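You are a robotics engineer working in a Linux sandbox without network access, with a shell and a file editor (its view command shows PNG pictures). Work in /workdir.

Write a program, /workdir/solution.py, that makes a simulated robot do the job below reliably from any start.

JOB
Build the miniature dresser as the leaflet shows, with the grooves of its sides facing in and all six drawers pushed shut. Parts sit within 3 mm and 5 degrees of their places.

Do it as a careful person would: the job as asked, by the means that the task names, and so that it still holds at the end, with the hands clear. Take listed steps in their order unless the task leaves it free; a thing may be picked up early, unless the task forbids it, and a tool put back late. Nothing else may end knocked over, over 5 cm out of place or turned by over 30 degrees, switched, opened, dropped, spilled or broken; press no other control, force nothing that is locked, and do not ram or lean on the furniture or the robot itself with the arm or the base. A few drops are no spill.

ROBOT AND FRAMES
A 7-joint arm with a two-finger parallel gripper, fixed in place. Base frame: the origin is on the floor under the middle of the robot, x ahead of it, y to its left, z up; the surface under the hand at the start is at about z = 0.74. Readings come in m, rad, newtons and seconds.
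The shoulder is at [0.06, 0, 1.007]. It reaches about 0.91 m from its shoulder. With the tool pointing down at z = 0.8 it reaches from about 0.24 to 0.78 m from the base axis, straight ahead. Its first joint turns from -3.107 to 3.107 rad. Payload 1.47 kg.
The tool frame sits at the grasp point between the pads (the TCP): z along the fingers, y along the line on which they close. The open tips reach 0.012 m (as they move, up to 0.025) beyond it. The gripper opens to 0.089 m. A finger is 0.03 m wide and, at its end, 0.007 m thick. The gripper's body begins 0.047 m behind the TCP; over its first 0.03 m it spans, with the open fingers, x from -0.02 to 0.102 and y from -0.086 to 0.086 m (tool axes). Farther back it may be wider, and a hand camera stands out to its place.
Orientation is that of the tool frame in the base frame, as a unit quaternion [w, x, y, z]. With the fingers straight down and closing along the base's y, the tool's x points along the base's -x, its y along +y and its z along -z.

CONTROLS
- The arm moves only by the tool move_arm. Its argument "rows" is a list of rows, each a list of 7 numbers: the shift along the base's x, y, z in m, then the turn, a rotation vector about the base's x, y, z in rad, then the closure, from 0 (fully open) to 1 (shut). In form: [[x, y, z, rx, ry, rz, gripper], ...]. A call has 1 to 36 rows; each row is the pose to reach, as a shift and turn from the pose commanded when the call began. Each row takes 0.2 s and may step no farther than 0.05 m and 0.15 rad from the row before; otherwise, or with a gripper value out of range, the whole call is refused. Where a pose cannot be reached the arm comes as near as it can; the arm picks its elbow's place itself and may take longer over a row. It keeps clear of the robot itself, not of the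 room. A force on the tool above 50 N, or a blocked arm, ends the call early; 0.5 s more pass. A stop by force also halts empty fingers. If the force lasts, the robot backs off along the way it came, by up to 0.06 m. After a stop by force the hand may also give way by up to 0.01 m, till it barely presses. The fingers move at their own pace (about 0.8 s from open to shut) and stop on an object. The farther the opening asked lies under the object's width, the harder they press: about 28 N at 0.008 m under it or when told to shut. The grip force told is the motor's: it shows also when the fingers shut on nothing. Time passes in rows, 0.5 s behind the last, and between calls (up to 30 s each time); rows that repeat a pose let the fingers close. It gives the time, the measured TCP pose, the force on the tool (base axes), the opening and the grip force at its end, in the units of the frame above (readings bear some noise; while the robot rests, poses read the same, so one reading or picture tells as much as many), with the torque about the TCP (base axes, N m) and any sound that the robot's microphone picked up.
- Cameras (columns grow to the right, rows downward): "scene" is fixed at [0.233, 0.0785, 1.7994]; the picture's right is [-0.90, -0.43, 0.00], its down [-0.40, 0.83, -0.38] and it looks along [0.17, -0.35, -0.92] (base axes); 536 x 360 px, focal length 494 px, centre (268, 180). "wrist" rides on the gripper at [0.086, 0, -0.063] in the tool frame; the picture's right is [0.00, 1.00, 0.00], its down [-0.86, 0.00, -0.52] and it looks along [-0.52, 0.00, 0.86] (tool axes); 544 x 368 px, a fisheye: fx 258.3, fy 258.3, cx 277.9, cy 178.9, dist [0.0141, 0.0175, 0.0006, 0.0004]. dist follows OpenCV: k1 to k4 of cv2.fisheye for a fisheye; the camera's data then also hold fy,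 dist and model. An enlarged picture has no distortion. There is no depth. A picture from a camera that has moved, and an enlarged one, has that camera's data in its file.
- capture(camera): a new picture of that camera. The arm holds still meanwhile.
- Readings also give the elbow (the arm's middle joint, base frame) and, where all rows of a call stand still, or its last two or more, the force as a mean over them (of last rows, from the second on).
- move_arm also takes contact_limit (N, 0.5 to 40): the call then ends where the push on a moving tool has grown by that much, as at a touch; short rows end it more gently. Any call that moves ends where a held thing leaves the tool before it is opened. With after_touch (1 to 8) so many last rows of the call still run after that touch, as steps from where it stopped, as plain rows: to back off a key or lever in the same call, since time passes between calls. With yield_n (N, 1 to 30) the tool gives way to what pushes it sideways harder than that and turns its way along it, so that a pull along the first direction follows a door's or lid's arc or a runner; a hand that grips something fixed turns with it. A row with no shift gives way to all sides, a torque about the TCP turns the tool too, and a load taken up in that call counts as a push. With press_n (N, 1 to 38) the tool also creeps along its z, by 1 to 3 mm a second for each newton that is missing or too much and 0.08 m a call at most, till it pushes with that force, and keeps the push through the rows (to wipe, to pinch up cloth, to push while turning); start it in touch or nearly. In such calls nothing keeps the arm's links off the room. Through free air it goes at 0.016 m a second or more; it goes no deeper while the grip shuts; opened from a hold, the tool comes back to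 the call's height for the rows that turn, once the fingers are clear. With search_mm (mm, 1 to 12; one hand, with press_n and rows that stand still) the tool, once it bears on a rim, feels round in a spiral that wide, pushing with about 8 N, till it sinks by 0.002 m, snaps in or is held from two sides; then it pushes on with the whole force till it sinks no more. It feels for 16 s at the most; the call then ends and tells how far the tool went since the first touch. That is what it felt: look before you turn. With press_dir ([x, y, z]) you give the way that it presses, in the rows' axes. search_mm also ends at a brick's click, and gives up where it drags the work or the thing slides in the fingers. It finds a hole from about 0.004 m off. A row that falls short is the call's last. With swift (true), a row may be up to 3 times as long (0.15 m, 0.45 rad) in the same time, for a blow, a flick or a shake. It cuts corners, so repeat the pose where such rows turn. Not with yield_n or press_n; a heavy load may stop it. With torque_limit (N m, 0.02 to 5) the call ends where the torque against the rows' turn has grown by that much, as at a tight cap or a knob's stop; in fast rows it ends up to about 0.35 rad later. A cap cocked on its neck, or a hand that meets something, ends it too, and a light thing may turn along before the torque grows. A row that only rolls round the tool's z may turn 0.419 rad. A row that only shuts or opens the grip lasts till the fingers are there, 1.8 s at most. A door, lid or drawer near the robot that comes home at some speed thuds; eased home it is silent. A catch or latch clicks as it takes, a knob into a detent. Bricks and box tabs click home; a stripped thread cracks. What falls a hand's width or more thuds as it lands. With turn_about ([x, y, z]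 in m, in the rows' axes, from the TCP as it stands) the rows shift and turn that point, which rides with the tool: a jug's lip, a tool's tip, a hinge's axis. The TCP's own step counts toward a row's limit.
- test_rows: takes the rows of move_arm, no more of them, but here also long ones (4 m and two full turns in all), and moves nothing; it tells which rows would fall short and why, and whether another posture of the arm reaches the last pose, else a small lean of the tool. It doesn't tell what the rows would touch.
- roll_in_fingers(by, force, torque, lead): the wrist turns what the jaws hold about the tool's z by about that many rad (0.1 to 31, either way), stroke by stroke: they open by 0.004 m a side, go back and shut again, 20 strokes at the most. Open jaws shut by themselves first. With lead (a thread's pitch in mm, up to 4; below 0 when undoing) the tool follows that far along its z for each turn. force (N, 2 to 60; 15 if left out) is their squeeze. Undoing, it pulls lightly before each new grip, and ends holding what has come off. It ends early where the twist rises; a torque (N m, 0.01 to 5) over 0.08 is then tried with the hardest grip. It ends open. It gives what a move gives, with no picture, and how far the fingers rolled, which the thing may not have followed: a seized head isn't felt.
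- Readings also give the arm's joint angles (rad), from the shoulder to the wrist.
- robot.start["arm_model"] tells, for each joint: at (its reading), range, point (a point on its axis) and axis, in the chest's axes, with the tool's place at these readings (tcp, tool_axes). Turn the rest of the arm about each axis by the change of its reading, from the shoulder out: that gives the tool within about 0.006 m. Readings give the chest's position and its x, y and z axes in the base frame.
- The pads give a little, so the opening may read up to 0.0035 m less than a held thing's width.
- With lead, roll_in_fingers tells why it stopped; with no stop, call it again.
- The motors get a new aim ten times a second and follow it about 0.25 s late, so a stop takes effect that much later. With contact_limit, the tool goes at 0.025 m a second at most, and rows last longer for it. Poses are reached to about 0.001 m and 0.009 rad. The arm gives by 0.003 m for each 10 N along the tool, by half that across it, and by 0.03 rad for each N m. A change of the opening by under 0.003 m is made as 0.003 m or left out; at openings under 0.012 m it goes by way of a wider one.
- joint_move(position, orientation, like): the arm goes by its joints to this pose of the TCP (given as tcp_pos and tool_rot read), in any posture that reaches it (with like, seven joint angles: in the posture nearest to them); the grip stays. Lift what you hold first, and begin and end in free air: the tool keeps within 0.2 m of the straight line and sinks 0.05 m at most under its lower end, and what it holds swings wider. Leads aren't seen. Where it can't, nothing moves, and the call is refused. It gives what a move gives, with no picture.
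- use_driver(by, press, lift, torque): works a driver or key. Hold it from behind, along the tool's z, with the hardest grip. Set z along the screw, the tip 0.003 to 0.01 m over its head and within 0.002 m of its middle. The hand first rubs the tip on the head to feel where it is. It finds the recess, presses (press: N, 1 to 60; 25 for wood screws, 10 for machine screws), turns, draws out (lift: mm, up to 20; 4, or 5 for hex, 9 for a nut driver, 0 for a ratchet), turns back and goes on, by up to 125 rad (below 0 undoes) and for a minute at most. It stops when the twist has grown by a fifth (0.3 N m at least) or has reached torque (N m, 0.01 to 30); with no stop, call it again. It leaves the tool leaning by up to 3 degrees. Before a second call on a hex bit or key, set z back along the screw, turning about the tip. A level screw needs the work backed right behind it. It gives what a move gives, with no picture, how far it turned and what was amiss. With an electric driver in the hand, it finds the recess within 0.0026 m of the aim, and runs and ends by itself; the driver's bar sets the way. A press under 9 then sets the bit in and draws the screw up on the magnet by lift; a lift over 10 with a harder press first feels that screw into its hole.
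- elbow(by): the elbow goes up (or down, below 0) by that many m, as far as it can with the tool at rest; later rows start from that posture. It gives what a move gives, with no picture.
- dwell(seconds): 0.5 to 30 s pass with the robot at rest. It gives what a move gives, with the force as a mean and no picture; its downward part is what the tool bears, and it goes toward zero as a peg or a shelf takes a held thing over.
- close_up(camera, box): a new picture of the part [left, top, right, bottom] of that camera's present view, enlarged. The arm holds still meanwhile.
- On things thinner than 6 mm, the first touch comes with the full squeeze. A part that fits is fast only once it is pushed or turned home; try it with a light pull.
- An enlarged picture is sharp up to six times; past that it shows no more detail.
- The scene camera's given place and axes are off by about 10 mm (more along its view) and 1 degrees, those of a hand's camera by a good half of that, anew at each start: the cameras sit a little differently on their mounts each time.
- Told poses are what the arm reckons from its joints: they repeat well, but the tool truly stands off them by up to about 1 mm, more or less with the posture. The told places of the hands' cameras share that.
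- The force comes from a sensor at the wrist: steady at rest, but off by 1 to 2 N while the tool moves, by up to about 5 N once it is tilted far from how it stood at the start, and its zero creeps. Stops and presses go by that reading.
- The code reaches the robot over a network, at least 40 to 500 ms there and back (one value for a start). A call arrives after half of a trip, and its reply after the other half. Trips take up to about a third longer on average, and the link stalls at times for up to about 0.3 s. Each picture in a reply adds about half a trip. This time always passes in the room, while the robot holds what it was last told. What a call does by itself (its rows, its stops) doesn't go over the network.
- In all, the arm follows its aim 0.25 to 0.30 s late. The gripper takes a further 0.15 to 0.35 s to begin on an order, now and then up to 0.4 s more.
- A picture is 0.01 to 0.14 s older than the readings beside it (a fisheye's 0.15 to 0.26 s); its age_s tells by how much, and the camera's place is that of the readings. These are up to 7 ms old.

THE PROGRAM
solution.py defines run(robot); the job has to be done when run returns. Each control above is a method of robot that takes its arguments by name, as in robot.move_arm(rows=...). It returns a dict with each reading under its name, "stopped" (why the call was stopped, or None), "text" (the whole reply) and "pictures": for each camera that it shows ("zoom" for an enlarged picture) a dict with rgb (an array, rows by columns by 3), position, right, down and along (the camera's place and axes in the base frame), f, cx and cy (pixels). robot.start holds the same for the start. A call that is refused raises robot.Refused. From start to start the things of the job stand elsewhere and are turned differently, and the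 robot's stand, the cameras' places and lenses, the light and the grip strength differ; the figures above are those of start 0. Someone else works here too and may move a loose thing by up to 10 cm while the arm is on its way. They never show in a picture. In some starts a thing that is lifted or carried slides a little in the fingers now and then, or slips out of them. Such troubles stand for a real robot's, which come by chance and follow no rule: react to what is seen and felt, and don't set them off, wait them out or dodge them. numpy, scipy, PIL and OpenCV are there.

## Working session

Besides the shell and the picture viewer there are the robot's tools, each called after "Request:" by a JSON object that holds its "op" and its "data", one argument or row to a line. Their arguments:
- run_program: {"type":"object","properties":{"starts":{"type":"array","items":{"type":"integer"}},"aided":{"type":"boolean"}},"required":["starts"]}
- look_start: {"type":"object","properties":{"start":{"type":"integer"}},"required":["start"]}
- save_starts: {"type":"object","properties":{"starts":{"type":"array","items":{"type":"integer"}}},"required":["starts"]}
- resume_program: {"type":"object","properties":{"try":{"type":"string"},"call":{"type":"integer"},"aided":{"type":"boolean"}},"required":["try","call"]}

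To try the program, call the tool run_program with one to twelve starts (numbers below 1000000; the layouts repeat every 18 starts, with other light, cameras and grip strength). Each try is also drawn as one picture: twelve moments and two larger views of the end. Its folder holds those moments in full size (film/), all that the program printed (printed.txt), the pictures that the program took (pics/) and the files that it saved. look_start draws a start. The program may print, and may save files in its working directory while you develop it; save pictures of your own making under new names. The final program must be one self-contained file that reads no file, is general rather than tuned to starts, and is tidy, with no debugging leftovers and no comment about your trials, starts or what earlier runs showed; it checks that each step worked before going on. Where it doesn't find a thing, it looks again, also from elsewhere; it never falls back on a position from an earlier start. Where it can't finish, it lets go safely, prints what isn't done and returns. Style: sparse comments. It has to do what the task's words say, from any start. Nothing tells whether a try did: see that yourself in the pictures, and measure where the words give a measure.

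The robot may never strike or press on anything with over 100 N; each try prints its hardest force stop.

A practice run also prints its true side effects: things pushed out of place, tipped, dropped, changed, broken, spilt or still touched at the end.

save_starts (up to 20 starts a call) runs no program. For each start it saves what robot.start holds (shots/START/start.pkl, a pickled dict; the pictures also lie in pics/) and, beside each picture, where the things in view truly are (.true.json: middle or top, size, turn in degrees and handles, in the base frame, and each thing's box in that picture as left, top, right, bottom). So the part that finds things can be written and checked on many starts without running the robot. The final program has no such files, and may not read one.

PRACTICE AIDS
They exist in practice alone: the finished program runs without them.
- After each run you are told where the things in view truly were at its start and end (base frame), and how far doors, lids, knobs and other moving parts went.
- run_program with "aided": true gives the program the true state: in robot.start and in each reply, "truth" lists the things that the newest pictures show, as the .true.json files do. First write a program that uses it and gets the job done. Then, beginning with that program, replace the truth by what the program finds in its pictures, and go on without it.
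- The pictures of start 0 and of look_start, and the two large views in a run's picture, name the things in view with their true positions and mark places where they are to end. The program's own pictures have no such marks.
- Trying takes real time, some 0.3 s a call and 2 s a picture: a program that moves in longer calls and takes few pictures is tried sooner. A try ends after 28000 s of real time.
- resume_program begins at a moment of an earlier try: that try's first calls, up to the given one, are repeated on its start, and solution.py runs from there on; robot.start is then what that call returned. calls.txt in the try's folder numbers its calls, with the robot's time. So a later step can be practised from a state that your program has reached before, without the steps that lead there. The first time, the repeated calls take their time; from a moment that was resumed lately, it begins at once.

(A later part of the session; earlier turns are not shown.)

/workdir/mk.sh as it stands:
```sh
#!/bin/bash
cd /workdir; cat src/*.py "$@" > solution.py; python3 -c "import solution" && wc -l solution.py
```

```bash
cd /workdir && cat src/10_geom.py src/20_parts.py src/30_vision.py
```

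```text
"""Builds the miniature dresser: finds each part in pictures, fits it by sight and touch, and checks it."""
import collections
import contextlib
import copy
import functools
import heapq
import itertools

import cv2
import numpy as np
from scipy.optimize import least_squares
from scipy.spatial import ConvexHull, cKDTree
from scipy.spatial.transform import Rotation
from scipy.stats import theilslopes

MM = 0.001
DEG = np.pi / 180
inv = np.linalg.inv
norm = np.linalg.norm


# ---------------------------------------------------------------- frames

def frame(rot=None, pos=(0, 0, 0)):
    m = np.eye(4)
    if rot is not None:
        m[:3, :3] = rot
    m[:3, 3] = pos
    return m


def shift(x=0.0, y=0.0, z=0.0):
    """A translation given in mm."""
    return frame(pos=(x * MM, y * MM, z * MM))


def turn(axis, degrees):
    return frame(Rotation.from_euler(axis, degrees, degrees=True).as_matrix())


def twist(d):
    return frame(cv2.Rodrigues(np.array(d[3:6], float))[0], d[:3])


def rotvec(m):
    return Rotation.from_matrix(m[:3, :3]).as_rotvec()


def apply(m, points):
    return points @ m[:3, :3].T + m[:3, 3]


def gap(a, b):
    """Distance (mm) and angle (degrees) between two poses."""
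    d = inv(a) @ b
    return norm(d[:3, 3]) / MM, norm(rotvec(d)) / DEG


def level(m):
    return frame(pos=m[:3, 3]) @ turn("z", np.arctan2(m[1, 0], m[0, 0]) / DEG)


def spread(*values):
    """Three lengths in mm and three angles in degrees, as a vector in m and rad."""
    return np.array(values, float) * np.repeat([MM, DEG], 3)


# ---------------------------------------------------------------- solids

class Solid:
    """A convex solid through a row of polygons (mm)."""

    def __init__(self, rings):
        rings = np.array(rings, float) * MM
        self.points = rings.reshape(-1, 3)
        self.edges = np.array([(r[i - 1], r[i]) for r in rings for i in range(len(r))]
                              + [pair for a, b in zip(rings, rings[1:]) for pair in zip(a, b)])
        self.planes = np.unique(ConvexHull(self.points).equations.round(7), axis=0)

    def depth(self, points):
        """Negative inside; outside it is a lower bound of the distance."""
        return (points @ self.planes[:, :3].T + self.planes[:, 3]).max(axis=-1)

    def span(self, eye, points, grow):
        """Where each ray from the eye (0) to its point (1) enters and leaves the solid."""
        room = grow - self.planes[:, :3] @ eye - self.planes[:, 3]
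        rate = (points - eye) @ self.planes[:, :3].T
        t = room / np.where(np.abs(rate) < 1e-12, 1e-12, rate)
        return np.where(rate <= -1e-12, t, 0).max(axis=1), np.where(rate > -1e-12, t, 1).min(axis=1).clip(None, 1)


def pm(width, middle=0.0):
    return middle - width / 2, middle + width / 2


def loft(axis, *sections):
    """A solid through rectangles, each given by its place along the axis and its two other ranges."""
    return Solid([[np.insert(np.array([u[i], v[j]], float), axis, at) for i, j in ((0, 0), (1, 0), (1, 1), (0, 1))]
                  for at, u, v in sections])


def box(x, y, z):
    return loft(2, (z[0], x, y), (z[1], x, y))


def lathe(height, *sections):
    """A round solid along y, from pairs of place and radius."""
    angles = np.arange(18) * 20 * DEG
    return Solid([np.c_[r * np.cos(angles), y + 0 * angles, height + r * np.sin(angles)] for y, r in sections])


class Body:
    """Convex solids less holes."""

    def __init__(self, solids, holes=()):
        self.solids, self.holes = list(solids), list(holes)
        self.corners = np.vstack([s.points for s in self.solids])
        self.low, self.high = self.corners.min(axis=0), self.corners.max(axis=0)
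        self.middle, self.size = (self.low + self.high) / 2, (self.high - self.low) / MM
        self.radius = norm(self.corners - self.middle, axis=1).max()

    def distance(self, points):
        """A lower bound of the points' least distance from the solids, in mm."""
        near = points[((points > self.low - 0.03) & (points < self.high + 0.03)).all(axis=1)]
        return min(30.0, *(s.depth(near).min() / MM for s in self.solids)) if len(near) else 30.0

    def contains(self, points):
        inside = np.any([s.depth(points) < 1e-7 for s in self.solids], axis=0)
        for hole in self.holes:
            inside &= hole.depth(points) > 1e-6
        return inside

    def hides(self, eye, points):
        """Which points this body hides from the eye (all in its own frame)."""
        hidden = np.zeros(len(points), bool)
        cuts = [h.span(eye, points, 0.05 * MM) for h in self.holes]
        for solid in self.solids:
            a, b = solid.span(eye, points, -0.05 * MM)
            inside = b - a
            for c, d in cuts:
                inside = inside - (np.minimum(b, d) - np.maximum(a, c)).clip(0)
            hidden |= inside > 1e-4
        return hidden


class Shape(Body):
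    """A body with short edge pieces for matching against pictures, and surface points for clearance."""

    def __init__(self, solids, holes=()):
        super().__init__(solids, holes)
        segments = np.vstack([s.edges for s in self.solids + self.holes])
        lengths = norm(segments[:, 1] - segments[:, 0], axis=1)
        counts = np.ceil(lengths / MM - 1e-6).astype(int)
        edge = np.repeat(np.arange(len(counts)), counts)
        rank = np.concatenate([np.arange(n) for n in counts])
        share = (rank + 0.5) / counts[edge]
        along = (segments[edge, 1] - segments[edge, 0]) / lengths[edge, None]
        points = segments[edge, 0] + along * (share * lengths[edge])[:, None]
        u = np.cross(along, [0.36, 0.48, 0.8])
        u /= norm(u, axis=1)[:, None]
        angles = np.arange(90) * 4 * DEG + 0.05
        around = u[:, None] * np.cos(angles)[:, None] + np.cross(along, u)[:, None] * np.sin(angles)[:, None]
        wood = self.contains(points[:, None] + 0.08 * MM * around)
        bend = np.abs(wood.mean(axis=1) - 0.5) * 360
        keep = (bend > 15) & (bend < 170)
        keep &= np.isin(np.arange(len(keep)), np.unique(points.round(6), axis=0, return_index=True)[1])
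        self.points, self.along, self.around, self.wood = points[keep], along[keep], around[keep], wood[keep]
        self.rank, self.bend, self.length = (rank - counts[edge] // 2)[keep], bend[keep], lengths[edge][keep] / MM
        self.group, self.stress = np.abs(self.along).argmax(axis=1), np.ones(3)
        grid = np.stack(np.meshgrid(*(np.linspace(a, b, 2 + int((b - a) / (6 * MM)))
                                      for a, b in zip(self.low, self.high))), axis=-1).reshape(-1, 3)
        self.skin = np.vstack([self.corners, self.points[self.rank % 4 == 0], grid[self.contains(grid)]])
        core = np.random.default_rng(0).uniform(self.low + 1.5 * MM, self.high - 1.5 * MM, (400, 3))
        self.core = core[self.contains(core)][:120]

    def stressed(self, *stress):
        """The same shape, with its edges along x, y and z counting by these factors."""
        other = copy.copy(self)
        other.stress = np.array(stress)
        return other


# ---------------------------------------------------------------- the kit and the hand (mm)
# The dresser's frame lies in the middle of the base's top: x to the right, y to the back, z up.

WORKTOP, BOARD, TABLE, ABOVE_ALL = 740.0, -20.0, -29.0, 105.0
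STANDOFF, PRESS = 60.0, 20.0
HEIGHT, GROOVES, GROOVE = 90.2, (29.5, 61.2), 5.1
DOWN = frame([[0, -1, 0], [-1, 0, 0], [0, 0, -1]])
CAMERA = frame([[0, -0.856, -0.517], [1, 0, 0], [0, -0.517, 0.856]], (0.086, 0, -0.063))


def panel(thick, faces):
    return Shape([box(pm(thick), pm(48), (0, HEIGHT)),
                  loft(2, (-12.8, pm(thick - 4), pm(28)), (-9.8, pm(thick), pm(32)), (0, pm(thick), pm(32))),
                  loft(2, (HEIGHT, pm(thick), pm(20)), (HEIGHT + 7, pm(thick), pm(20)),
                       (HEIGHT + 10, pm(thick - 4), pm(16)))],
                 [box(pm(3, s * (thick - 3) / 2), pm(48), pm(GROOVE, z)) for s in faces for z in GROOVES])


def rail():
    xs = np.linspace(-62, 62, 13)
    tops = 16.4 + 4.6 * np.cos(xs * np.pi / 62)
    return Shape([loft(0, (a, pm(5), (0, h)), (b, pm(5), (0, k))) for a, b, h, k in zip(xs, xs[1:], tops, tops[1:])]
                 + [loft(2, (-8, pm(11.4, x), pm(2.4)), (-6, pm(14, x), pm(5)), (0, pm(14, x), pm(5)))
                    for x in (-31, 31)])


MORTISES = ((-61, 8.5), (0, 10.5), (61, 8.5))
BASE = Shape([box(pm(148), pm(66), (BOARD, 0))],
             [box(pm(w, x), pm(32.5, -3), (-14, 0)) for x, w in MORTISES] + [box(pm(130.6), pm(4.5, 23.6), (-12, 0))])
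SIDE, DIVIDER, RAIL = panel(8, [1]), panel(10, [-1, 1]), rail()
BACK = Shape([loft(2, (0, pm(128.3), pm(2.3)), (1.6, pm(130), pm(4)), (100.4, pm(130), pm(4)),
                   (102, pm(130), pm(2.3)))])
TOP = Shape([box(pm(144), pm(58), (0, 9))],
            [box(pm(w, x), pm(20.5, -2), (0, 9)) for x, w in MORTISES]
            + [box(pm(14.5, x), pm(5.5, 19), (0, 9)) for x in (-31, 31)])
SHELF = Shape([loft(1, (-24, pm(55), pm(2.1)), (-22.2, pm(57.4), pm(4.5)), (22.2, pm(57.4), pm(4.5)),
                    (24, pm(55), pm(2.1)))])
DRAWER = Shape([loft(1, (-24, pm(51), (0, 26)), (21.75, pm(51), (0, 26)), (24, pm(48), (1.5, 24.5)))],
               [box(pm(45), (-19.1, 19.4), (3, 26))])
KNOB = [lathe(13, (-32.2, 3.6), (-29.6, 4.6), (-26.3, 2.1)), lathe(13, (-26.3, 2.1), (-24, 2.1))]
RIM = np.array([(s * x, y, 26) for s in (-1, 1) for y in range(-15, 16, 5) for x in (24, 20.5)]) * MM
DECK = box(pm(846), (-222, 99), (TABLE - 60, BOARD))


def leaflet(left, right, foot):
    """The room that the leaflet takes up as it leans back on its stand."""
    return loft(2, (TABLE, (left, right), (foot, foot + 210)), (275, (left, right), (foot + 165, foot + 210)))


def tip(opening):
    """How far the fingertips reach beyond the TCP at this opening."""
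    return np.sqrt(55 ** 2 - (opening / 2 - 9) ** 2) - 30


class Hand(Body):
    """Fingers, gripper, camera and wrist at one opening, in the tool's frame."""

    made = {}

    def __init__(self, opening):
        end, solids = tip(opening), []
        for s in (-1, 1):
            def out(a, b):
                return sorted((s * (opening / 2 + a), s * (opening / 2 + b)))
            solids += [box(pm(30), out(0, 7), (end - 20, end)), box(pm(30), out(0, 13), (end - 42, end - 20)),
                       box(pm(36), out(2, 19), (-50, end - 39)), box(pm(24), out(2, 34), (-62, end - 52))]
        self.shown = Body(solids + [box((-20, 29), pm(70), (-60, -47))])
        super().__init__(solids + [box(pm(40), pm(max(110, opening + 84)), (-77, -47)),
                                   box((20, 102), pm(44), (-90, -47)), box(pm(84), pm(120), (-150, -77)),
                                   box((-58, -30), pm(50), (-122, -80)), box(pm(130), pm(130), (-320, -150))])

    @classmethod
    def at(cls, opening):
        key = round(opening)
        if key not in cls.made:
            cls.made[key] = cls(key)
        return cls.made[key]


# ---------------------------------------------------------------- pictures

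class View:
    """A picture with its camera's pose in the base frame and, for the wrist camera, the tool's."""

    def __init__(self, picture, tool=None, opening=0.0):
        self.rgb, self.tool, self.opening = picture["rgb"], tool, opening
        self.f, self.centre = picture["f"], np.array([picture["cx"], picture["cy"]]) - 0.5
        self.fisheye = np.array(picture["dist"]) if picture.get("model") == "fisheye" else None
        rot = Rotation.from_matrix(np.c_[picture["right"], picture["down"], picture["along"]]).as_matrix()
        self.told = self.pose = frame(rot, picture["position"])
        self.size = np.array(self.rgb.shape[1::-1])
        self.smooth = cv2.GaussianBlur(self.rgb.astype(np.float32), (0, 0), 0.7)

    def mounted(self, error):
        """The camera's pose once the error of its mount (tool frame) is allowed for."""
        return self.tool @ error @ inv(self.tool) @ self.told

    def pixels(self, points):
        """Pixels of points given in the camera's frame."""
        if self.fisheye is None:
            return points[:, :2] / points[:, 2:].clip(1e-3) * self.f + self.centre
        r = norm(points[:, :2], axis=1).clip(1e-9)
        t = np.arctan2(r, points[:, 2])
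        t = t * (1 + sum(k * t ** (2 * i + 2) for i, k in enumerate(self.fisheye)))
        return points[:, :2] * (t / r)[:, None] * self.f + self.centre

    def project(self, points):
        return self.pixels(apply(inv(self.pose), np.atleast_2d(points)))

    def within(self, pixels, margin=3):
        ok = ((pixels > margin) & (pixels < self.size - 1 - margin)).all(axis=-1)
        if self.fisheye is not None:
            ok &= norm(pixels - self.centre, axis=-1) < 1.05 * self.f
        return ok

    def sample(self, pixels):
        flat = pixels.reshape(pixels.shape[0], -1, 2).astype(np.float32)
        colours = cv2.remap(self.smooth, flat, None, cv2.INTER_LINEAR, borderMode=cv2.BORDER_REPLICATE)
        return colours.reshape(*pixels.shape[:-1], 3)


class Trace:
    """The visible edge pieces of a shape in one view, with the picture's edges found across each."""

    def __init__(self, view, shape, seen_from, covers, reach):
        self.view, self.reach = view, reach
        eye = inv(seen_from)[:3, 3]
        pixels = view.pixels(apply(seen_from, shape.points))
        step = view.pixels(apply(seen_from, shape.points + MM * shape.along)) - pixels
        scale = norm(step, axis=1)
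        stride = np.round(7 / scale.clip(0.3)).clip(1).astype(int)
        index = np.flatnonzero((shape.rank % stride == 0) & (scale > 0.25) & view.within(pixels))
        index = index[~shape.hides(eye, shape.points[index])]
        for other, seen in covers:
            back = inv(seen)
            index = index[~other.hides(back[:3, 3], apply(back @ seen_from, shape.points[index]))]
        self.points, self.pixels = shape.points[index], pixels[index]
        self.group = shape.group[index]
        tangent = step[index] / scale[index, None]
        self.normal = tangent[:, ::-1] * [-1, 1]
        beyond = np.einsum("nkd,nd->nk", shape.around[index], self.points - eye).argmax(axis=1)
        outline = ~shape.wood[index, beyond]
        self.weight = np.where(outline, 1.0, np.interp(shape.bend[index], (20, 28, 50, 55), (0.02, 0.35, 0.35, 0.6)))
        self.weight *= np.where(shape.wood[index].mean(axis=1) > 0.5, 0.4, 1.0)
        self.weight *= np.minimum(1, (shape.length * scale)[index] / 5)
        apart = self.pixels[:, None] - self.pixels
        in_line = (np.abs((apart * self.normal).sum(axis=2)) < 1.5) & (np.abs(self.normal @ self.normal.T) > 0.97)
        self.weight /= (in_line * (1 - norm(apart, axis=2) / 7).clip(0)).sum(axis=1).clip(1)
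        self.pull = self.weight * shape.stress[self.group]
        self.strength = self.place = np.zeros((0, 2 * reach + 1))
        if len(index):
            self.scan(tangent, np.minimum(3.0, 0.5 * (scale * stride)[index]))

    def scan(self, tangent, half):
        offsets = np.arange(-self.reach - 2, self.reach + 3)
        grid = (self.pixels[:, None, None] + offsets[:, None, None] * self.normal[:, None, None]
                + np.linspace(-1, 1, 5)[:, None] * (tangent * half[:, None])[:, None, None])
        colour = self.view.sample(grid).mean(axis=2)
        slope = norm(colour[:, 2:] - colour[:, :-2], axis=2)
        level = (colour[:, 2:] + colour[:, :-2]).mean(axis=2) / 2
        left, mid, right = slope[:, :-2], slope[:, 1:-1], slope[:, 2:]
        contrast = (mid - 1.5).clip(0) / (level[:, 1:-1] + 25)
        peak = (mid > left) & (mid >= right) & self.view.within(grid[:, 2:-2, 2], 1)
        self.strength = peak * contrast ** 2 / (contrast ** 2 + 0.09 ** 2)
        self.place = offsets[2:-2] + peak * 0.5 * (right - left) / (2 * mid - left - right).clip(1e-6)

    def offsets(self, seen_from):
        return ((self.view.pixels(apply(seen_from, self.points)) - self.pixels) * self.normal).sum(axis=1)


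class Fit:
    """Fits parameters to pictures. Each sight is (view, shape, parameters -> pose in the camera, covers)."""

    def __init__(self, sights, sigma, start=None, search=True):
        self.sights, self.sigma = sights, np.asarray(sigma, float)
        self.d = np.zeros(len(self.sigma)) if start is None else np.array(start, float)
        self.support = self.balance = self.evidence = 0.0
        if search and self.trace(None):
            self.search()
            if self.trace(6):
                self.search(0.25)
        for widths in ((2.5, 1.8, 1.3), (1.3, 1.0, 0.8, 0.8)):
            if self.trace(7):
                for width in widths:
                    self.refine(width)

    def trace(self, reach):
        """Looks across the edges as they now lie, and takes their motion as linear in the parameters."""
        traces, rates = [], []
        nudges = 0.01 * np.diag(self.sigma)
        if not self.sights or reach is None and not self.trace(1):
            return False
        if reach is None:
            reach = int(np.clip(3 * np.percentile(norm(self.rate, axis=1), 90), 6, 90))
        for view, shape, seen_from, covers in self.sights:
            t = Trace(view, shape, seen_from(self.d), covers, reach)
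            traces.append(t)
            rates.append(np.transpose([t.offsets(seen_from(self.d + n)) for n in nudges]) * 100)
        self.traces, self.reach, self.rate, self.at = traces, reach, np.vstack(rates), self.d / self.sigma
        self.strength, self.place, self.weight, self.pull, self.group = (
            np.concatenate(column) for column in zip(*((t.strength, t.place, t.weight, t.pull, t.group) for t in traces)))
        self.count = len(self.weight)
        return self.count >= 8

    def table(self, width):
        """For each edge piece and offset, how well a picture edge bears it out."""
        best = self.strength.copy()
        for k in range(1, int(2.5 * width) + 1):
            fade = np.exp(-0.5 * (k / width) ** 2)
            best[:, k:] = np.maximum(best[:, k:], fade * self.strength[:, :-k])
            best[:, :-k] = np.maximum(best[:, :-k], fade * self.strength[:, k:])
        return np.pad(best * self.pull[:, None], ((0, 0), (1, 1))).astype(np.float32)

    def search(self, size=1.0):
        """Random search that narrows down on several of its best guesses at once."""
        rng = np.random.default_rng(0)
        rows = np.arange(0, self.count, 1 + self.count // 350)
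        rate, n = self.rate[rows], len(self.at)
        gain, axes = np.linalg.eigh(rate.T @ rate / len(rows))
        pixels = np.sqrt(gain.clip(1e-9))
        width = max(1.0, min(self.reach / 8, size * pixels.max() / 2.5))
        steps = np.minimum(1.3 * size, self.reach / 2 / pixels)
        seeds, each = self.at[None], 6000
        while True:
            guesses = seeds[:, None] + (rng.normal(size=(len(seeds), each, n)) * steps) @ axes.T
            guesses = np.vstack([seeds, guesses.reshape(-1, n)])
            cells = np.rint((guesses - self.at) @ rate.T).astype(int).clip(-self.reach - 1, self.reach + 1)
            score = self.table(width)[rows, cells + self.reach + 1].sum(axis=1) / self.pull[rows].sum()
            order = np.argsort(0.004 * (guesses ** 2).sum(axis=1) - score)[:300]
            seeds = guesses[order[:1]]
            for g in guesses[order]:
                if len(seeds) < 10 and norm((seeds - g) @ axes * pixels, axis=1).min() > 1.5 * width:
                    seeds = np.vstack([seeds, g])
            if width < 0.8:
                break
            steps, each, width = np.minimum(0.7 * size, 0.8 * width / pixels), 350, 0.75 * width
        self.d = seeds[0] * self.sigma

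    def refine(self, width):
        x = self.d / self.sigma
        miss = self.place - (self.rate @ (x - self.at))[:, None]
        vote = self.strength * np.exp(-0.5 * (miss / width) ** 2)
        best = np.arange(self.count), vote.argmax(axis=1)
        miss, vote = miss[best], vote[best]
        w = vote * self.pull / 2.0 ** 2
        information = self.rate.T @ (self.rate * w[:, None]) + np.eye(len(x))
        self.d = (x + np.linalg.solve(information, self.rate.T @ (w * miss) - x)) * self.sigma
        self.support = float(vote @ self.weight / self.weight.sum())
        self.evidence = float((np.sqrt(vote) - 0.4) @ self.weight)
        votes, totals = (np.bincount(self.group, w, 3) for w in (vote * self.weight, self.weight))
        self.balance = float(np.exp(np.log((votes + 0.5) / (totals + 3)).mean()))


def widen(fit, sigma, *stages):
    """Fits with narrow doubt, then with that of each stage (below, margin, sigma) if the support is below its mark.

    A wider fit is kept only if it does better by the margin.
    """
    best = fit(sigma)
    for below, margin, wider in stages:
        if best.support < below and (other := fit(wider)).support > best.support + margin:
            best = other
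    return best
```

```bash
cd /workdir && cat src/35_search.py src/60_scout.py
```

```text
# ---------------------------------------------------------------- finding things

def resting(shape, rot, lift=0.0):
    """The pose of a shape that rests with this turn on the board, or this far (mm) above it."""
    x, y, _ = apply(rot, shape.middle)
    return frame(pos=(-x, -y, (BOARD + lift) * MM - apply(rot, shape.corners)[:, 2].min())) @ rot


class Template:
    """A resting shape's edges as seen from above, in three groups by their direction."""

    LAYER = 4.5

    def __init__(self, shape, rot, lift=0.0):
        self.rest = resting(shape, rot, lift)
        eyes = [apply(inv(self.rest), np.array([0.13 * np.cos(a), 0.13 * np.sin(a), 0.33])) for a in np.arange(8) * 0.785]
        index = np.flatnonzero((shape.rank % (6 if shape.radius > 0.05 else 5) == 0) & (shape.bend > 40))
        seen = np.mean([~shape.hides(eye, shape.points[index]) for eye in eyes], axis=0)
        seen *= np.where(shape.wood[index].mean(axis=1) > 0.5, 0.4, 1.0)
        index, seen = index[seen > 0.3], seen[seen > 0.3]
        points, along = apply(self.rest, shape.points[index]) / MM, shape.along[index] @ rot[:3, :3].T
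        self.upright = np.abs(along[:, 2]) > 0.8
        layer = (points[:, 2] - BOARD) / self.LAYER
        self.layer = np.rint(np.where(self.upright, 4 * np.rint(layer / 4), layer)).astype(int)
        self.points, self.angle = points[:, :2], np.arctan2(along[:, 1], along[:, 0])
        self.group = np.abs(along).argmax(axis=1)
        totals = np.bincount(self.group, seen, 3)
        self.weight, self.power = seen / totals[self.group], np.sqrt(totals) / np.sqrt(totals).sum()
        self.radius = norm(self.points, axis=1).max()


class Chart:
    """The edges of several views laid onto level planes over an area (mm, in the frame `home`)."""

    def __init__(self, views, home, area, pitch=2.0):
        self.views, self.home, self.pitch, self.layers = views, home, pitch, {}
        self.xs, self.ys = (np.arange(a, b, pitch) for a, b in area)
        self.tensors = [self.tensor(view) for view in views]

    def tensor(self, view):
        """For each pixel: how surely it lies on an edge, times the edge's direction; and whether it counts."""
        height = view.pose[2, 3] - self.home[2, 3]
        scale = view.f * MM * max(0.5, -view.pose[2, 2]) / height
        light = np.log(view.smooth + 25)
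        gx, gy = (cv2.Sobel(light, cv2.CV_32F, *order, scale=0.25) for order in ((1, 0), (0, 1)))
        tensor = np.dstack([(a * b).mean(axis=2) for a, b in ((gx, gx), (gx, gy), (gy, gy))])
        tensor /= tensor[..., :1] + tensor[..., 2:] + 0.07 ** 2
        tensor = cv2.GaussianBlur(tensor, (0, 0), max(0.4, 0.45 * self.pitch * scale))
        valid = view.within(np.dstack(np.meshgrid(*map(np.arange, view.size)))).astype(np.uint8)
        for solid in Hand.at(view.opening).shown.solids if view.tool is not None else ():
            outline = view.project(apply(view.tool, solid.points)).clip(-3000, 3000).astype(np.int32)
            cv2.fillConvexPoly(valid, cv2.convexHull(outline), 0)
        return np.dstack([tensor, cv2.erode(valid, np.ones((7, 7)))]).astype(np.float32)

    def layer(self, index):
        """Evidence at one height: for level edges (two maps, by twice their angle) and for upright ones."""
        if index not in self.layers:
            x, y = np.meshgrid(self.xs, self.ys)
            points = np.stack([x, y, 0 * x + BOARD + index * Template.LAYER], axis=-1) * MM
            total, count = np.zeros((3, *x.shape), np.float32), 0.1
            for view, tensor in zip(self.views, self.tensors):
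                pixels = view.project(apply(self.home, points.reshape(-1, 3))).reshape(*x.shape, 2)
                pixels = pixels.clip(-1e4, 1e4).astype(np.float32)
                a, b, c, valid = np.moveaxis(cv2.remap(tensor, pixels, None, cv2.INTER_LINEAR), -1, 0)
                (uy, vy), (ux, vx) = (np.moveaxis(np.gradient(pixels, axis=k), -1, 0) for k in (0, 1))
                xx, xy, yy = (a * p * r + b * (p * s + q * r) + c * q * s
                              for p, q, r, s in ((ux, vx, ux, vx), (ux, vx, uy, vy), (uy, vy, uy, vy)))
                gain = valid * (a + c) / (xx + yy + 1e-9)
                cos, sin = (yy - xx) * gain, -2 * xy * gain
                eye = apply(inv(self.home), view.pose[:3, 3]) / MM
                ray = 2 * np.arctan2(y - eye[1], x - eye[0])
                total += [cos, sin, cos * np.cos(ray) + sin * np.sin(ray)]
                count = count + valid
            self.layers[index] = (total / count).astype(np.float32)
        return self.layers[index]

    def find(self, template, count):
        """The best places for a template, as (score, pose)."""
        edge = int(template.radius / self.pitch) + 2
        maps = {k: np.pad(self.layer(k), ((0, 0), (edge, edge), (edge, edge))) for k in set(template.layer)}
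        rows, columns = len(self.ys), len(self.xs)
        best, yaws = np.full((rows, columns), -1, np.float32), np.zeros((rows, columns))
        for yaw in np.linspace(0, 2 * np.pi, 4 * int(template.radius / self.pitch + 1), endpoint=False):
            rot = np.array([[np.cos(yaw), -np.sin(yaw)], [np.sin(yaw), np.cos(yaw)]])
            cells = np.rint(template.points @ rot.T / self.pitch).astype(int) + edge
            angle = 2 * (template.angle + yaw)
            gains = np.c_[np.cos(angle), np.sin(angle), 0 * angle]
            gains = np.where(template.upright[:, None], [0, 0, 1], gains) * template.weight[:, None]
            sums = np.zeros((3, rows, columns), np.float32)
            for (i, j), layer, gain, group in zip(cells, template.layer, gains, template.group):
                for k in np.flatnonzero(np.abs(gain) > 0.1 * np.abs(gain).max()):
                    cv2.scaleAdd(maps[layer][k, j:j + rows, i:i + columns], gain[k], sums[group], sums[group])
            score = np.exp(np.tensordot(template.power.astype(np.float32), np.log(sums.clip(0.01)), 1))
            yaws[score > best] = yaw
            best = np.maximum(best, score)
        found = []
        for _ in range(count):
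            j, i = np.unravel_index(best.argmax(), best.shape)
            pose = self.home @ shift(self.xs[i], self.ys[j]) @ turn("z", yaws[j, i] / DEG) @ template.rest
            found.append((float(best[j, i]), pose))
            cv2.circle(best, (int(i), int(j)), int(22 / self.pitch), -1, -1)
        return found


# ---------------------------------------------------------------- looking for the parts

SURE = 0.56


class Scout(Bench):
    """Finds the base and the loose parts."""

    STATIONS = ([(x, 5) for x in (-340, -155, 30, 215, 400)] + [(x, -150) for x in (400, 215, 30, -155, -340)],
                [(x, y) for x, y in zip(np.linspace(-420, 460, 12), itertools.cycle((40, -190)))])

    def find_base(self):
        arm, template = self.arm, Template(BASE, UPRIGHT)
        room, start = shift(z=WORKTOP - TABLE), arm.pose
        self.floor = min(275, (start[2, 3] - room[2, 3]) / MM - 45)
        views = [View(self.robot.start["pictures"]["scene"]), arm.view(self.robot.start["pictures"]["wrist"])]
        shoulder, (x, y, _) = frame(pos=arm.chain.shoulder), start[:3, 3] - arm.chain.shoulder
        for heading in (0, 40, -40, 75, -75, 0):
            guesses = [g for v in views for g in Chart([v], room, ((-300, 860), (-860, 860)), 4).find(template, 2)]
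            for score, pose in sorted(guesses, key=lambda g: -g[0])[:3]:
                self.home = self.base.pose = pose
                if score > 0.28 and self.overlook(pose[:3, 3], 420) and self.confirm_base(template):
                    self.floor = ABOVE_ALL
                    return
            self.visit([shoulder @ turn("z", heading - np.arctan2(y, x) / DEG) @ inv(shoulder) @ start])
            views = [View(self.robot.capture(camera="scene")["pictures"]["scene"]), arm.look()]
        raise Trouble("the dresser's base wasn't found")

    def confirm_base(self, template):
        view = self.arm.look_at(self.base.corners, 50)
        pose = Chart([view], self.home, ((-160, 160), (-160, 160))).find(template, 1)[0][1]
        # The guess may be off by the width of a mortise.
        guesses = [Part(self.base.kind, pose @ shift(x) @ turn("z", angle)) for x in (0, -9, 9) for angle in (0, 180)]
        best = max((self.measure(guess, [view], (3, 3, 8, 0.5, 0.5, 1.5)) for guess in guesses), key=lambda f: f.support)
        if best.support > 0.65:
            self.home = self.base.pose = level(best.pose)
        return best.support > 0.65

    def find_dresser(self, slot):
        """Looks for the dresser round its last place, in case it has been pushed away."""
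        if not self.overlook(self.base.centre, 380):
            return
        view, was = self.arm.look_at(self.base.corners, 120), self.site
        topped = any(p.kind.name == "top" for p in self.built)
        template = Template(TOP, UPRIGHT, HEIGHT - BOARD) if topped else Template(BASE, UPRIGHT)
        fits = []
        for pose in [was] + [pose for _, pose in Chart([view], was, ((-130, 130), (-130, 130))).find(template, 3)]:
            self.follow(pose if pose[:3, 0] @ was[:3, 0] > 0 else pose @ turn("z", 180))
            fits.append(self.match(view, slot))
        best = max(fits, key=lambda f: f.support)
        self.follow(best.pose if best.support > 0.5 else was)

    def survey(self, spots):
        views = []
        for x, y in spots:
            if self.overlook(apply(self.home, np.array([x, y, BOARD]) * MM), 310):
                if self.arm.opening < 85:
                    self.arm.grip(89)
                views.append(self.arm.look())
        return views

    def get_bearings(self, views):
        """Learns the board's hue in this light, and where the foot of the leaflet's white sheet stands."""
        board = np.random.default_rng(0).uniform(DECK.points.min(axis=0), DECK.points.max(axis=0), (500, 3))
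        board[:, 2] = BOARD * MM
        self.board_hue = np.median(self.hues(self.base, board, views), axis=0)
        x, y = np.meshgrid(np.arange(-400, 400, 4.0), np.arange(100, 170, 2.0))
        points, votes = apply(self.home, np.stack([x, y, 0 * x + TABLE], axis=-1).reshape(-1, 3) * MM), 0
        for view in views:
            pixels = view.project(points).reshape(*x.shape, 2)
            _, green, blue = np.moveaxis(view.sample(pixels) + 4, -1, 0)
            white = (np.log(green / blue) < self.board_hue[1] - 0.12) & (green > 45)
            votes = votes + view.within(pixels) * np.where(white, 1, -1)
        columns = (votes > 0).sum(axis=0) > 1
        xs, feet = x[0, columns], y[(votes > 0).argmax(axis=0)[columns], 0]
        if len(xs) > 80:
            slope, foot = theilslopes(feet, xs, method="joint")[:2]
            xs = xs[np.abs(feet - foot - slope * xs) < 5]
            if np.ptp(xs) > 400:
                self.leaflet = leaflet(xs[0] - 10, xs[-1] + 10, (foot + slope * xs).min() - 4)

    # ------------------------------------------------------------ judging a guess

    def hidden(self, part, eye, pose=None):
        """The share of a part that the others hide from the eye, where it lies or at this pose."""
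        points = apply(part.pose if pose is None else pose, part.kind.shape.skin[::7])
        hidden = np.zeros(len(points), bool)
        for other in [self.base] + self.parts:
            if other is not part and norm(other.centre - points.mean(axis=0)) < 0.2:
                back = inv(other.pose)
                hidden |= other.kind.shape.hides(apply(back, eye), apply(back, points))
        return hidden.mean()

    def showing(self, part, views, share=0.5):
        """The views that take in this share of a part, and in which little stands before it."""
        return [v for v in views
                if v.within(v.project(part.corners)).mean() > share and self.hidden(part, v.pose[:3, 3]) < 0.6]

    def hues(self, part, points, views):
        """The hues that the views show at these points of a part."""
        colours = [np.zeros((0, 3))]
        for view in views:
            seen = apply(inv(view.pose) @ part.pose, points)
            pixels = view.pixels(seen)
            shown = view.within(pixels)
            for body, pose in self.covers(view, part):
                back = inv(pose)
                shown &= ~body.hides(back[:3, 3], apply(back, seen))
            if shown.any():
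                colours.append(view.sample(pixels[shown, None])[:, 0])
        return -np.diff(np.log(np.vstack(colours) + 4), axis=1)

    def likeness(self, part, views):
        """How well the part's picture agrees with its wood, from 0 to 1."""
        doubt, *hues = part.kind.wood
        off = (self.hues(part, part.kind.shape.core, views)[:, None] - self.board_hue - hues) / doubt
        return np.exp(-0.5 * (off ** 2).sum(axis=2).min(axis=1)).sum() / max(1, len(off))

    def steady(self, part):
        """True if a part's middle lies over the points where it may bear on the board, a rack or other things."""
        skin, angles = apply(part.pose, part.kind.shape.skin), np.arange(12) * 30 * DEG
        bearing = ((skin[:, 2] < self.board + 14 * MM) | (self.leaflet.depth(apply(inv(self.home), skin)) < 5 * MM)
                   | (cKDTree(self.cloud(part)).query(skin)[0] < 7 * MM))
        reach = (skin[bearing] - part.centre)[:, :2] @ [np.cos(angles), np.sin(angles)]
        return reach.max(axis=0, initial=-1).min() > -4 * MM

    def judge(self, part, views):
        """Fits a guess to the views, allowing for a tilt if need be, and gives its quality.

        The standing back gets an allowance, as its rack hides one of its long edges.
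        """
        views = self.showing(part, views)
        if not views:
            return 0.0
        fit = widen(lambda sigma: self.measure(part, views, sigma), (2, 2, 2, 2, 2, 3), (0.65, 0.08, (2, 2, 6, 9, 9, 3)))
        part.pose = fit.pose
        racked = part.kind.name == "back" and abs(part.pose[2, 1]) < 0.5
        allowance = 0.7 if not self.steady(part) else 1.18 if racked else 1.0
        return allowance * (fit.support + fit.balance) / 2 * min(1.0, 0.5 + self.likeness(part, views))

    @staticmethod
    def underside(pose, views):
        """True if a drawer should show its hollow in this pose, but no view finds a change of shade inside its rim."""
        steps = []
        for view in views:
            eye = apply(inv(pose), view.pose[:3, 3])
            if eye[2] > 0.45 * norm(eye):
                shades = np.log(view.sample(view.project(apply(pose, RIM)).reshape(-1, 2, 2)).mean(axis=2) + 4)
                steps.append(np.abs(np.diff(shades)).mean())
        return max(steps, default=1) < 0.18

    def identify(self, part, views, margin=0.0):
        """Makes the part whichever of its look-alikes the views bear out best. True if it stays as it was."""
        kind, pose, options = part.kind, part.pose, []
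        for part.kind, turned in itertools.product(kind.twins, kind.turns):
            part.pose = pose @ turned
            fit = self.measure(part, views, (1.2, 1.2, 1.2, 1.5, 1.5, 1.5))
            unchanged = part.kind is kind and any(np.allclose(turned, same) for same in kind.same)
            refuted = kind.name == "drawer" and self.underside(fit.pose, views)
            options.append((fit.evidence + margin * unchanged - 100 * refuted, unchanged, part.kind, fit.pose))
        _, unchanged, part.kind, part.pose = max(options, key=lambda o: o[0])
        return unchanged

    def inspect(self, part, views, doubtful):
        """Adds the views that a guess lacks: both faces of what stands on edge, a close one of what is in doubt."""
        thin = part.pose[:3, np.argmin(part.kind.shape.size)]
        for normal in (thin, -thin) if abs(thin[2]) < 0.5 else ():
            rays = [v.pose[:3, 3] - part.centre for v in self.showing(part, views, 0.9)]
            if not any(0.28 < normal @ ray / norm(ray) < 0.7 for ray in rays):
                x, y, _ = normal @ self.home[:3, :3]
                if self.visit(self.vantage(part.centre, 280, np.arctan2(x, -y) / DEG + swing, tilt - 31)
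                              for tilt in (26, 18) for swing in (20, -20, 45, -45)):
                    views.append(self.arm.look_at(part.corners, 50))
        sharp = any(v.f * MM > 1.95 * norm(v.pose[:3, 3] - part.centre) for v in self.showing(part, views, 0.95))
        if doubtful and not sharp and self.overlook(part.centre, 260):
            views.append(self.arm.look_at(part.corners, 25))

    # ------------------------------------------------------------ searching

    def lacking(self, kind):
        return sum(p.kind is kind for p in self.parts) < kind.count

    def overlaps(self, part):
        """True if a guess lies within a known part, or on the leaflet, which shows likenesses of the parts."""
        core = apply(part.pose, part.kind.shape.core)
        shares = [sum(np.mean(s.depth(apply(inv(other.pose), core)) < 1.2 * MM) for s in other.kind.shape.solids)
                  for other in [self.base] + self.parts if norm(other.centre - part.centre) < 0.1]
        return max(shares, default=0) > 0.2 or np.mean(self.leaflet.depth(apply(inv(self.home), core)) < 0) > 0.3

    def guess(self, chart, views, rests):
        """Likely places of the lacking parts at these of their rests, each with its quality."""
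        fresh = [Part(kind, pose) for kind in KINDS.values() if self.lacking(kind)
                 for rest in kind.rests[rests] for _, pose in chart.find(Template(kind.bulk, *rest), 20)]
        return [(self.judge(part, views), part) for part in fresh
                if not self.overlaps(part) and self.likeness(part, views) > 0.18]

    def discount(self, part):
        """What counts against a guess: that it leans, and that such a find has led nowhere before."""
        leans = np.abs(part.pose[2, :3]).max() < 0.98
        return 0.04 * leans + 0.07 * sum(norm(part.centre - centre) < 0.03 for centre in self.suspects)

    def admit(self, guesses, views, hope):
        """Takes in the best guesses. Each is inspected first, as is any rival that would win by gaining `hope`."""
        queue = [(quality + hope - self.discount(part), False, part) for quality, part in guesses]
        while queue:
            queue.sort(key=lambda entry: entry[0])
            _, inspected, part = queue.pop()
            if self.overlaps(part) or not any(map(self.lacking, part.kind.twins)):
                continue
            if not inspected:
                self.inspect(part, views, hope > 0)
                self.identify(part, self.showing(part, views))
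                if (quality := self.judge(part, views)) > 0.47:
                    queue.append((quality - self.discount(part), True, part))
            elif self.lacking(part.kind):
                self.parts.append(part)

    def search(self, views, area, guesses):
        """Adds the parts that are lacking: first those plainly at their usual rests, then the best of all others."""
        chart = Chart(views, self.home, area, 2.5)
        guesses += self.guess(chart, views, slice(0, 1))
        self.admit([(quality, part) for quality, part in guesses if quality - self.discount(part) > SURE], views, 0)
        guesses += self.guess(chart, views, slice(1, None))
        self.admit([(quality, part) for quality, part in guesses if quality > 0.38], views, 0.08)

    def review(self, count, centre=None):
        """Looks round a place, then everywhere, until it is known where so many parts lie."""
        self.floor, rounds = ABOVE_ALL, list(self.STATIONS)
        if centre is not None:
            x, y, _ = apply(inv(self.home), centre) / MM
            rounds.insert(0, [(x - 65, y + 40), (x + 65, y + 40), (x, y - 70)])
        for spots in rounds:
            spots = np.clip(spots + self.dice.normal(0, 12, np.shape(spots)) * bool(self.parts), (-440, -210), (480, 50))
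            views = self.survey(spots)
            if not views:
                continue
            if self.board_hue is None:
                self.get_bearings(views)
            known = [(self.judge(part, views), part) for part in self.loose if self.showing(part, views, 0.95)]
            doubts = [(quality, part) for quality, part in known if quality < SURE]
            for _, part in doubts:
                self.parts.remove(part)
            low, high = np.clip([spots.min(axis=0) - 150, spots.max(axis=0) + 150], (-560, -270), (580, 150))
            self.search(views, list(zip(low, high)), doubts)
            if len(self.parts) >= count:
                break
        self.floor = TABLE

    def note_racks(self):
        """Racks stay behind where the parts were found."""
        for part in self.parts:
            if part.kind.name in RACKS:
                angle, apart, length, height = RACKS[part.kind.name]
                points = apply(part.pose, part.kind.shape.skin)
                x, y, _ = points[points[:, 2] < points[:, 2].min() + 12 * MM].mean(axis=0)
                rack = frame(level(part.pose)[:3, :3], (x, y, self.board)) @ turn("z", angle)
                bars = itertools.product(np.add.outer((-apart, apart), (-3.7, 0, 3.7)).flat,
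                                         np.linspace(*pm(length), length // 2), (1, height / 2, height))
                self.racks = np.vstack([self.racks, apply(rack, np.array(list(bars)) * MM)])
```

```bash
cd /workdir && ./mk.sh && rm -rf tmp/src_068 && cp -r src tmp/src_068 && md5sum solution.py
```

```text
2299 solution.py
fe9f9bbc7a935bdf26b6c25536974c47  solution.py
```

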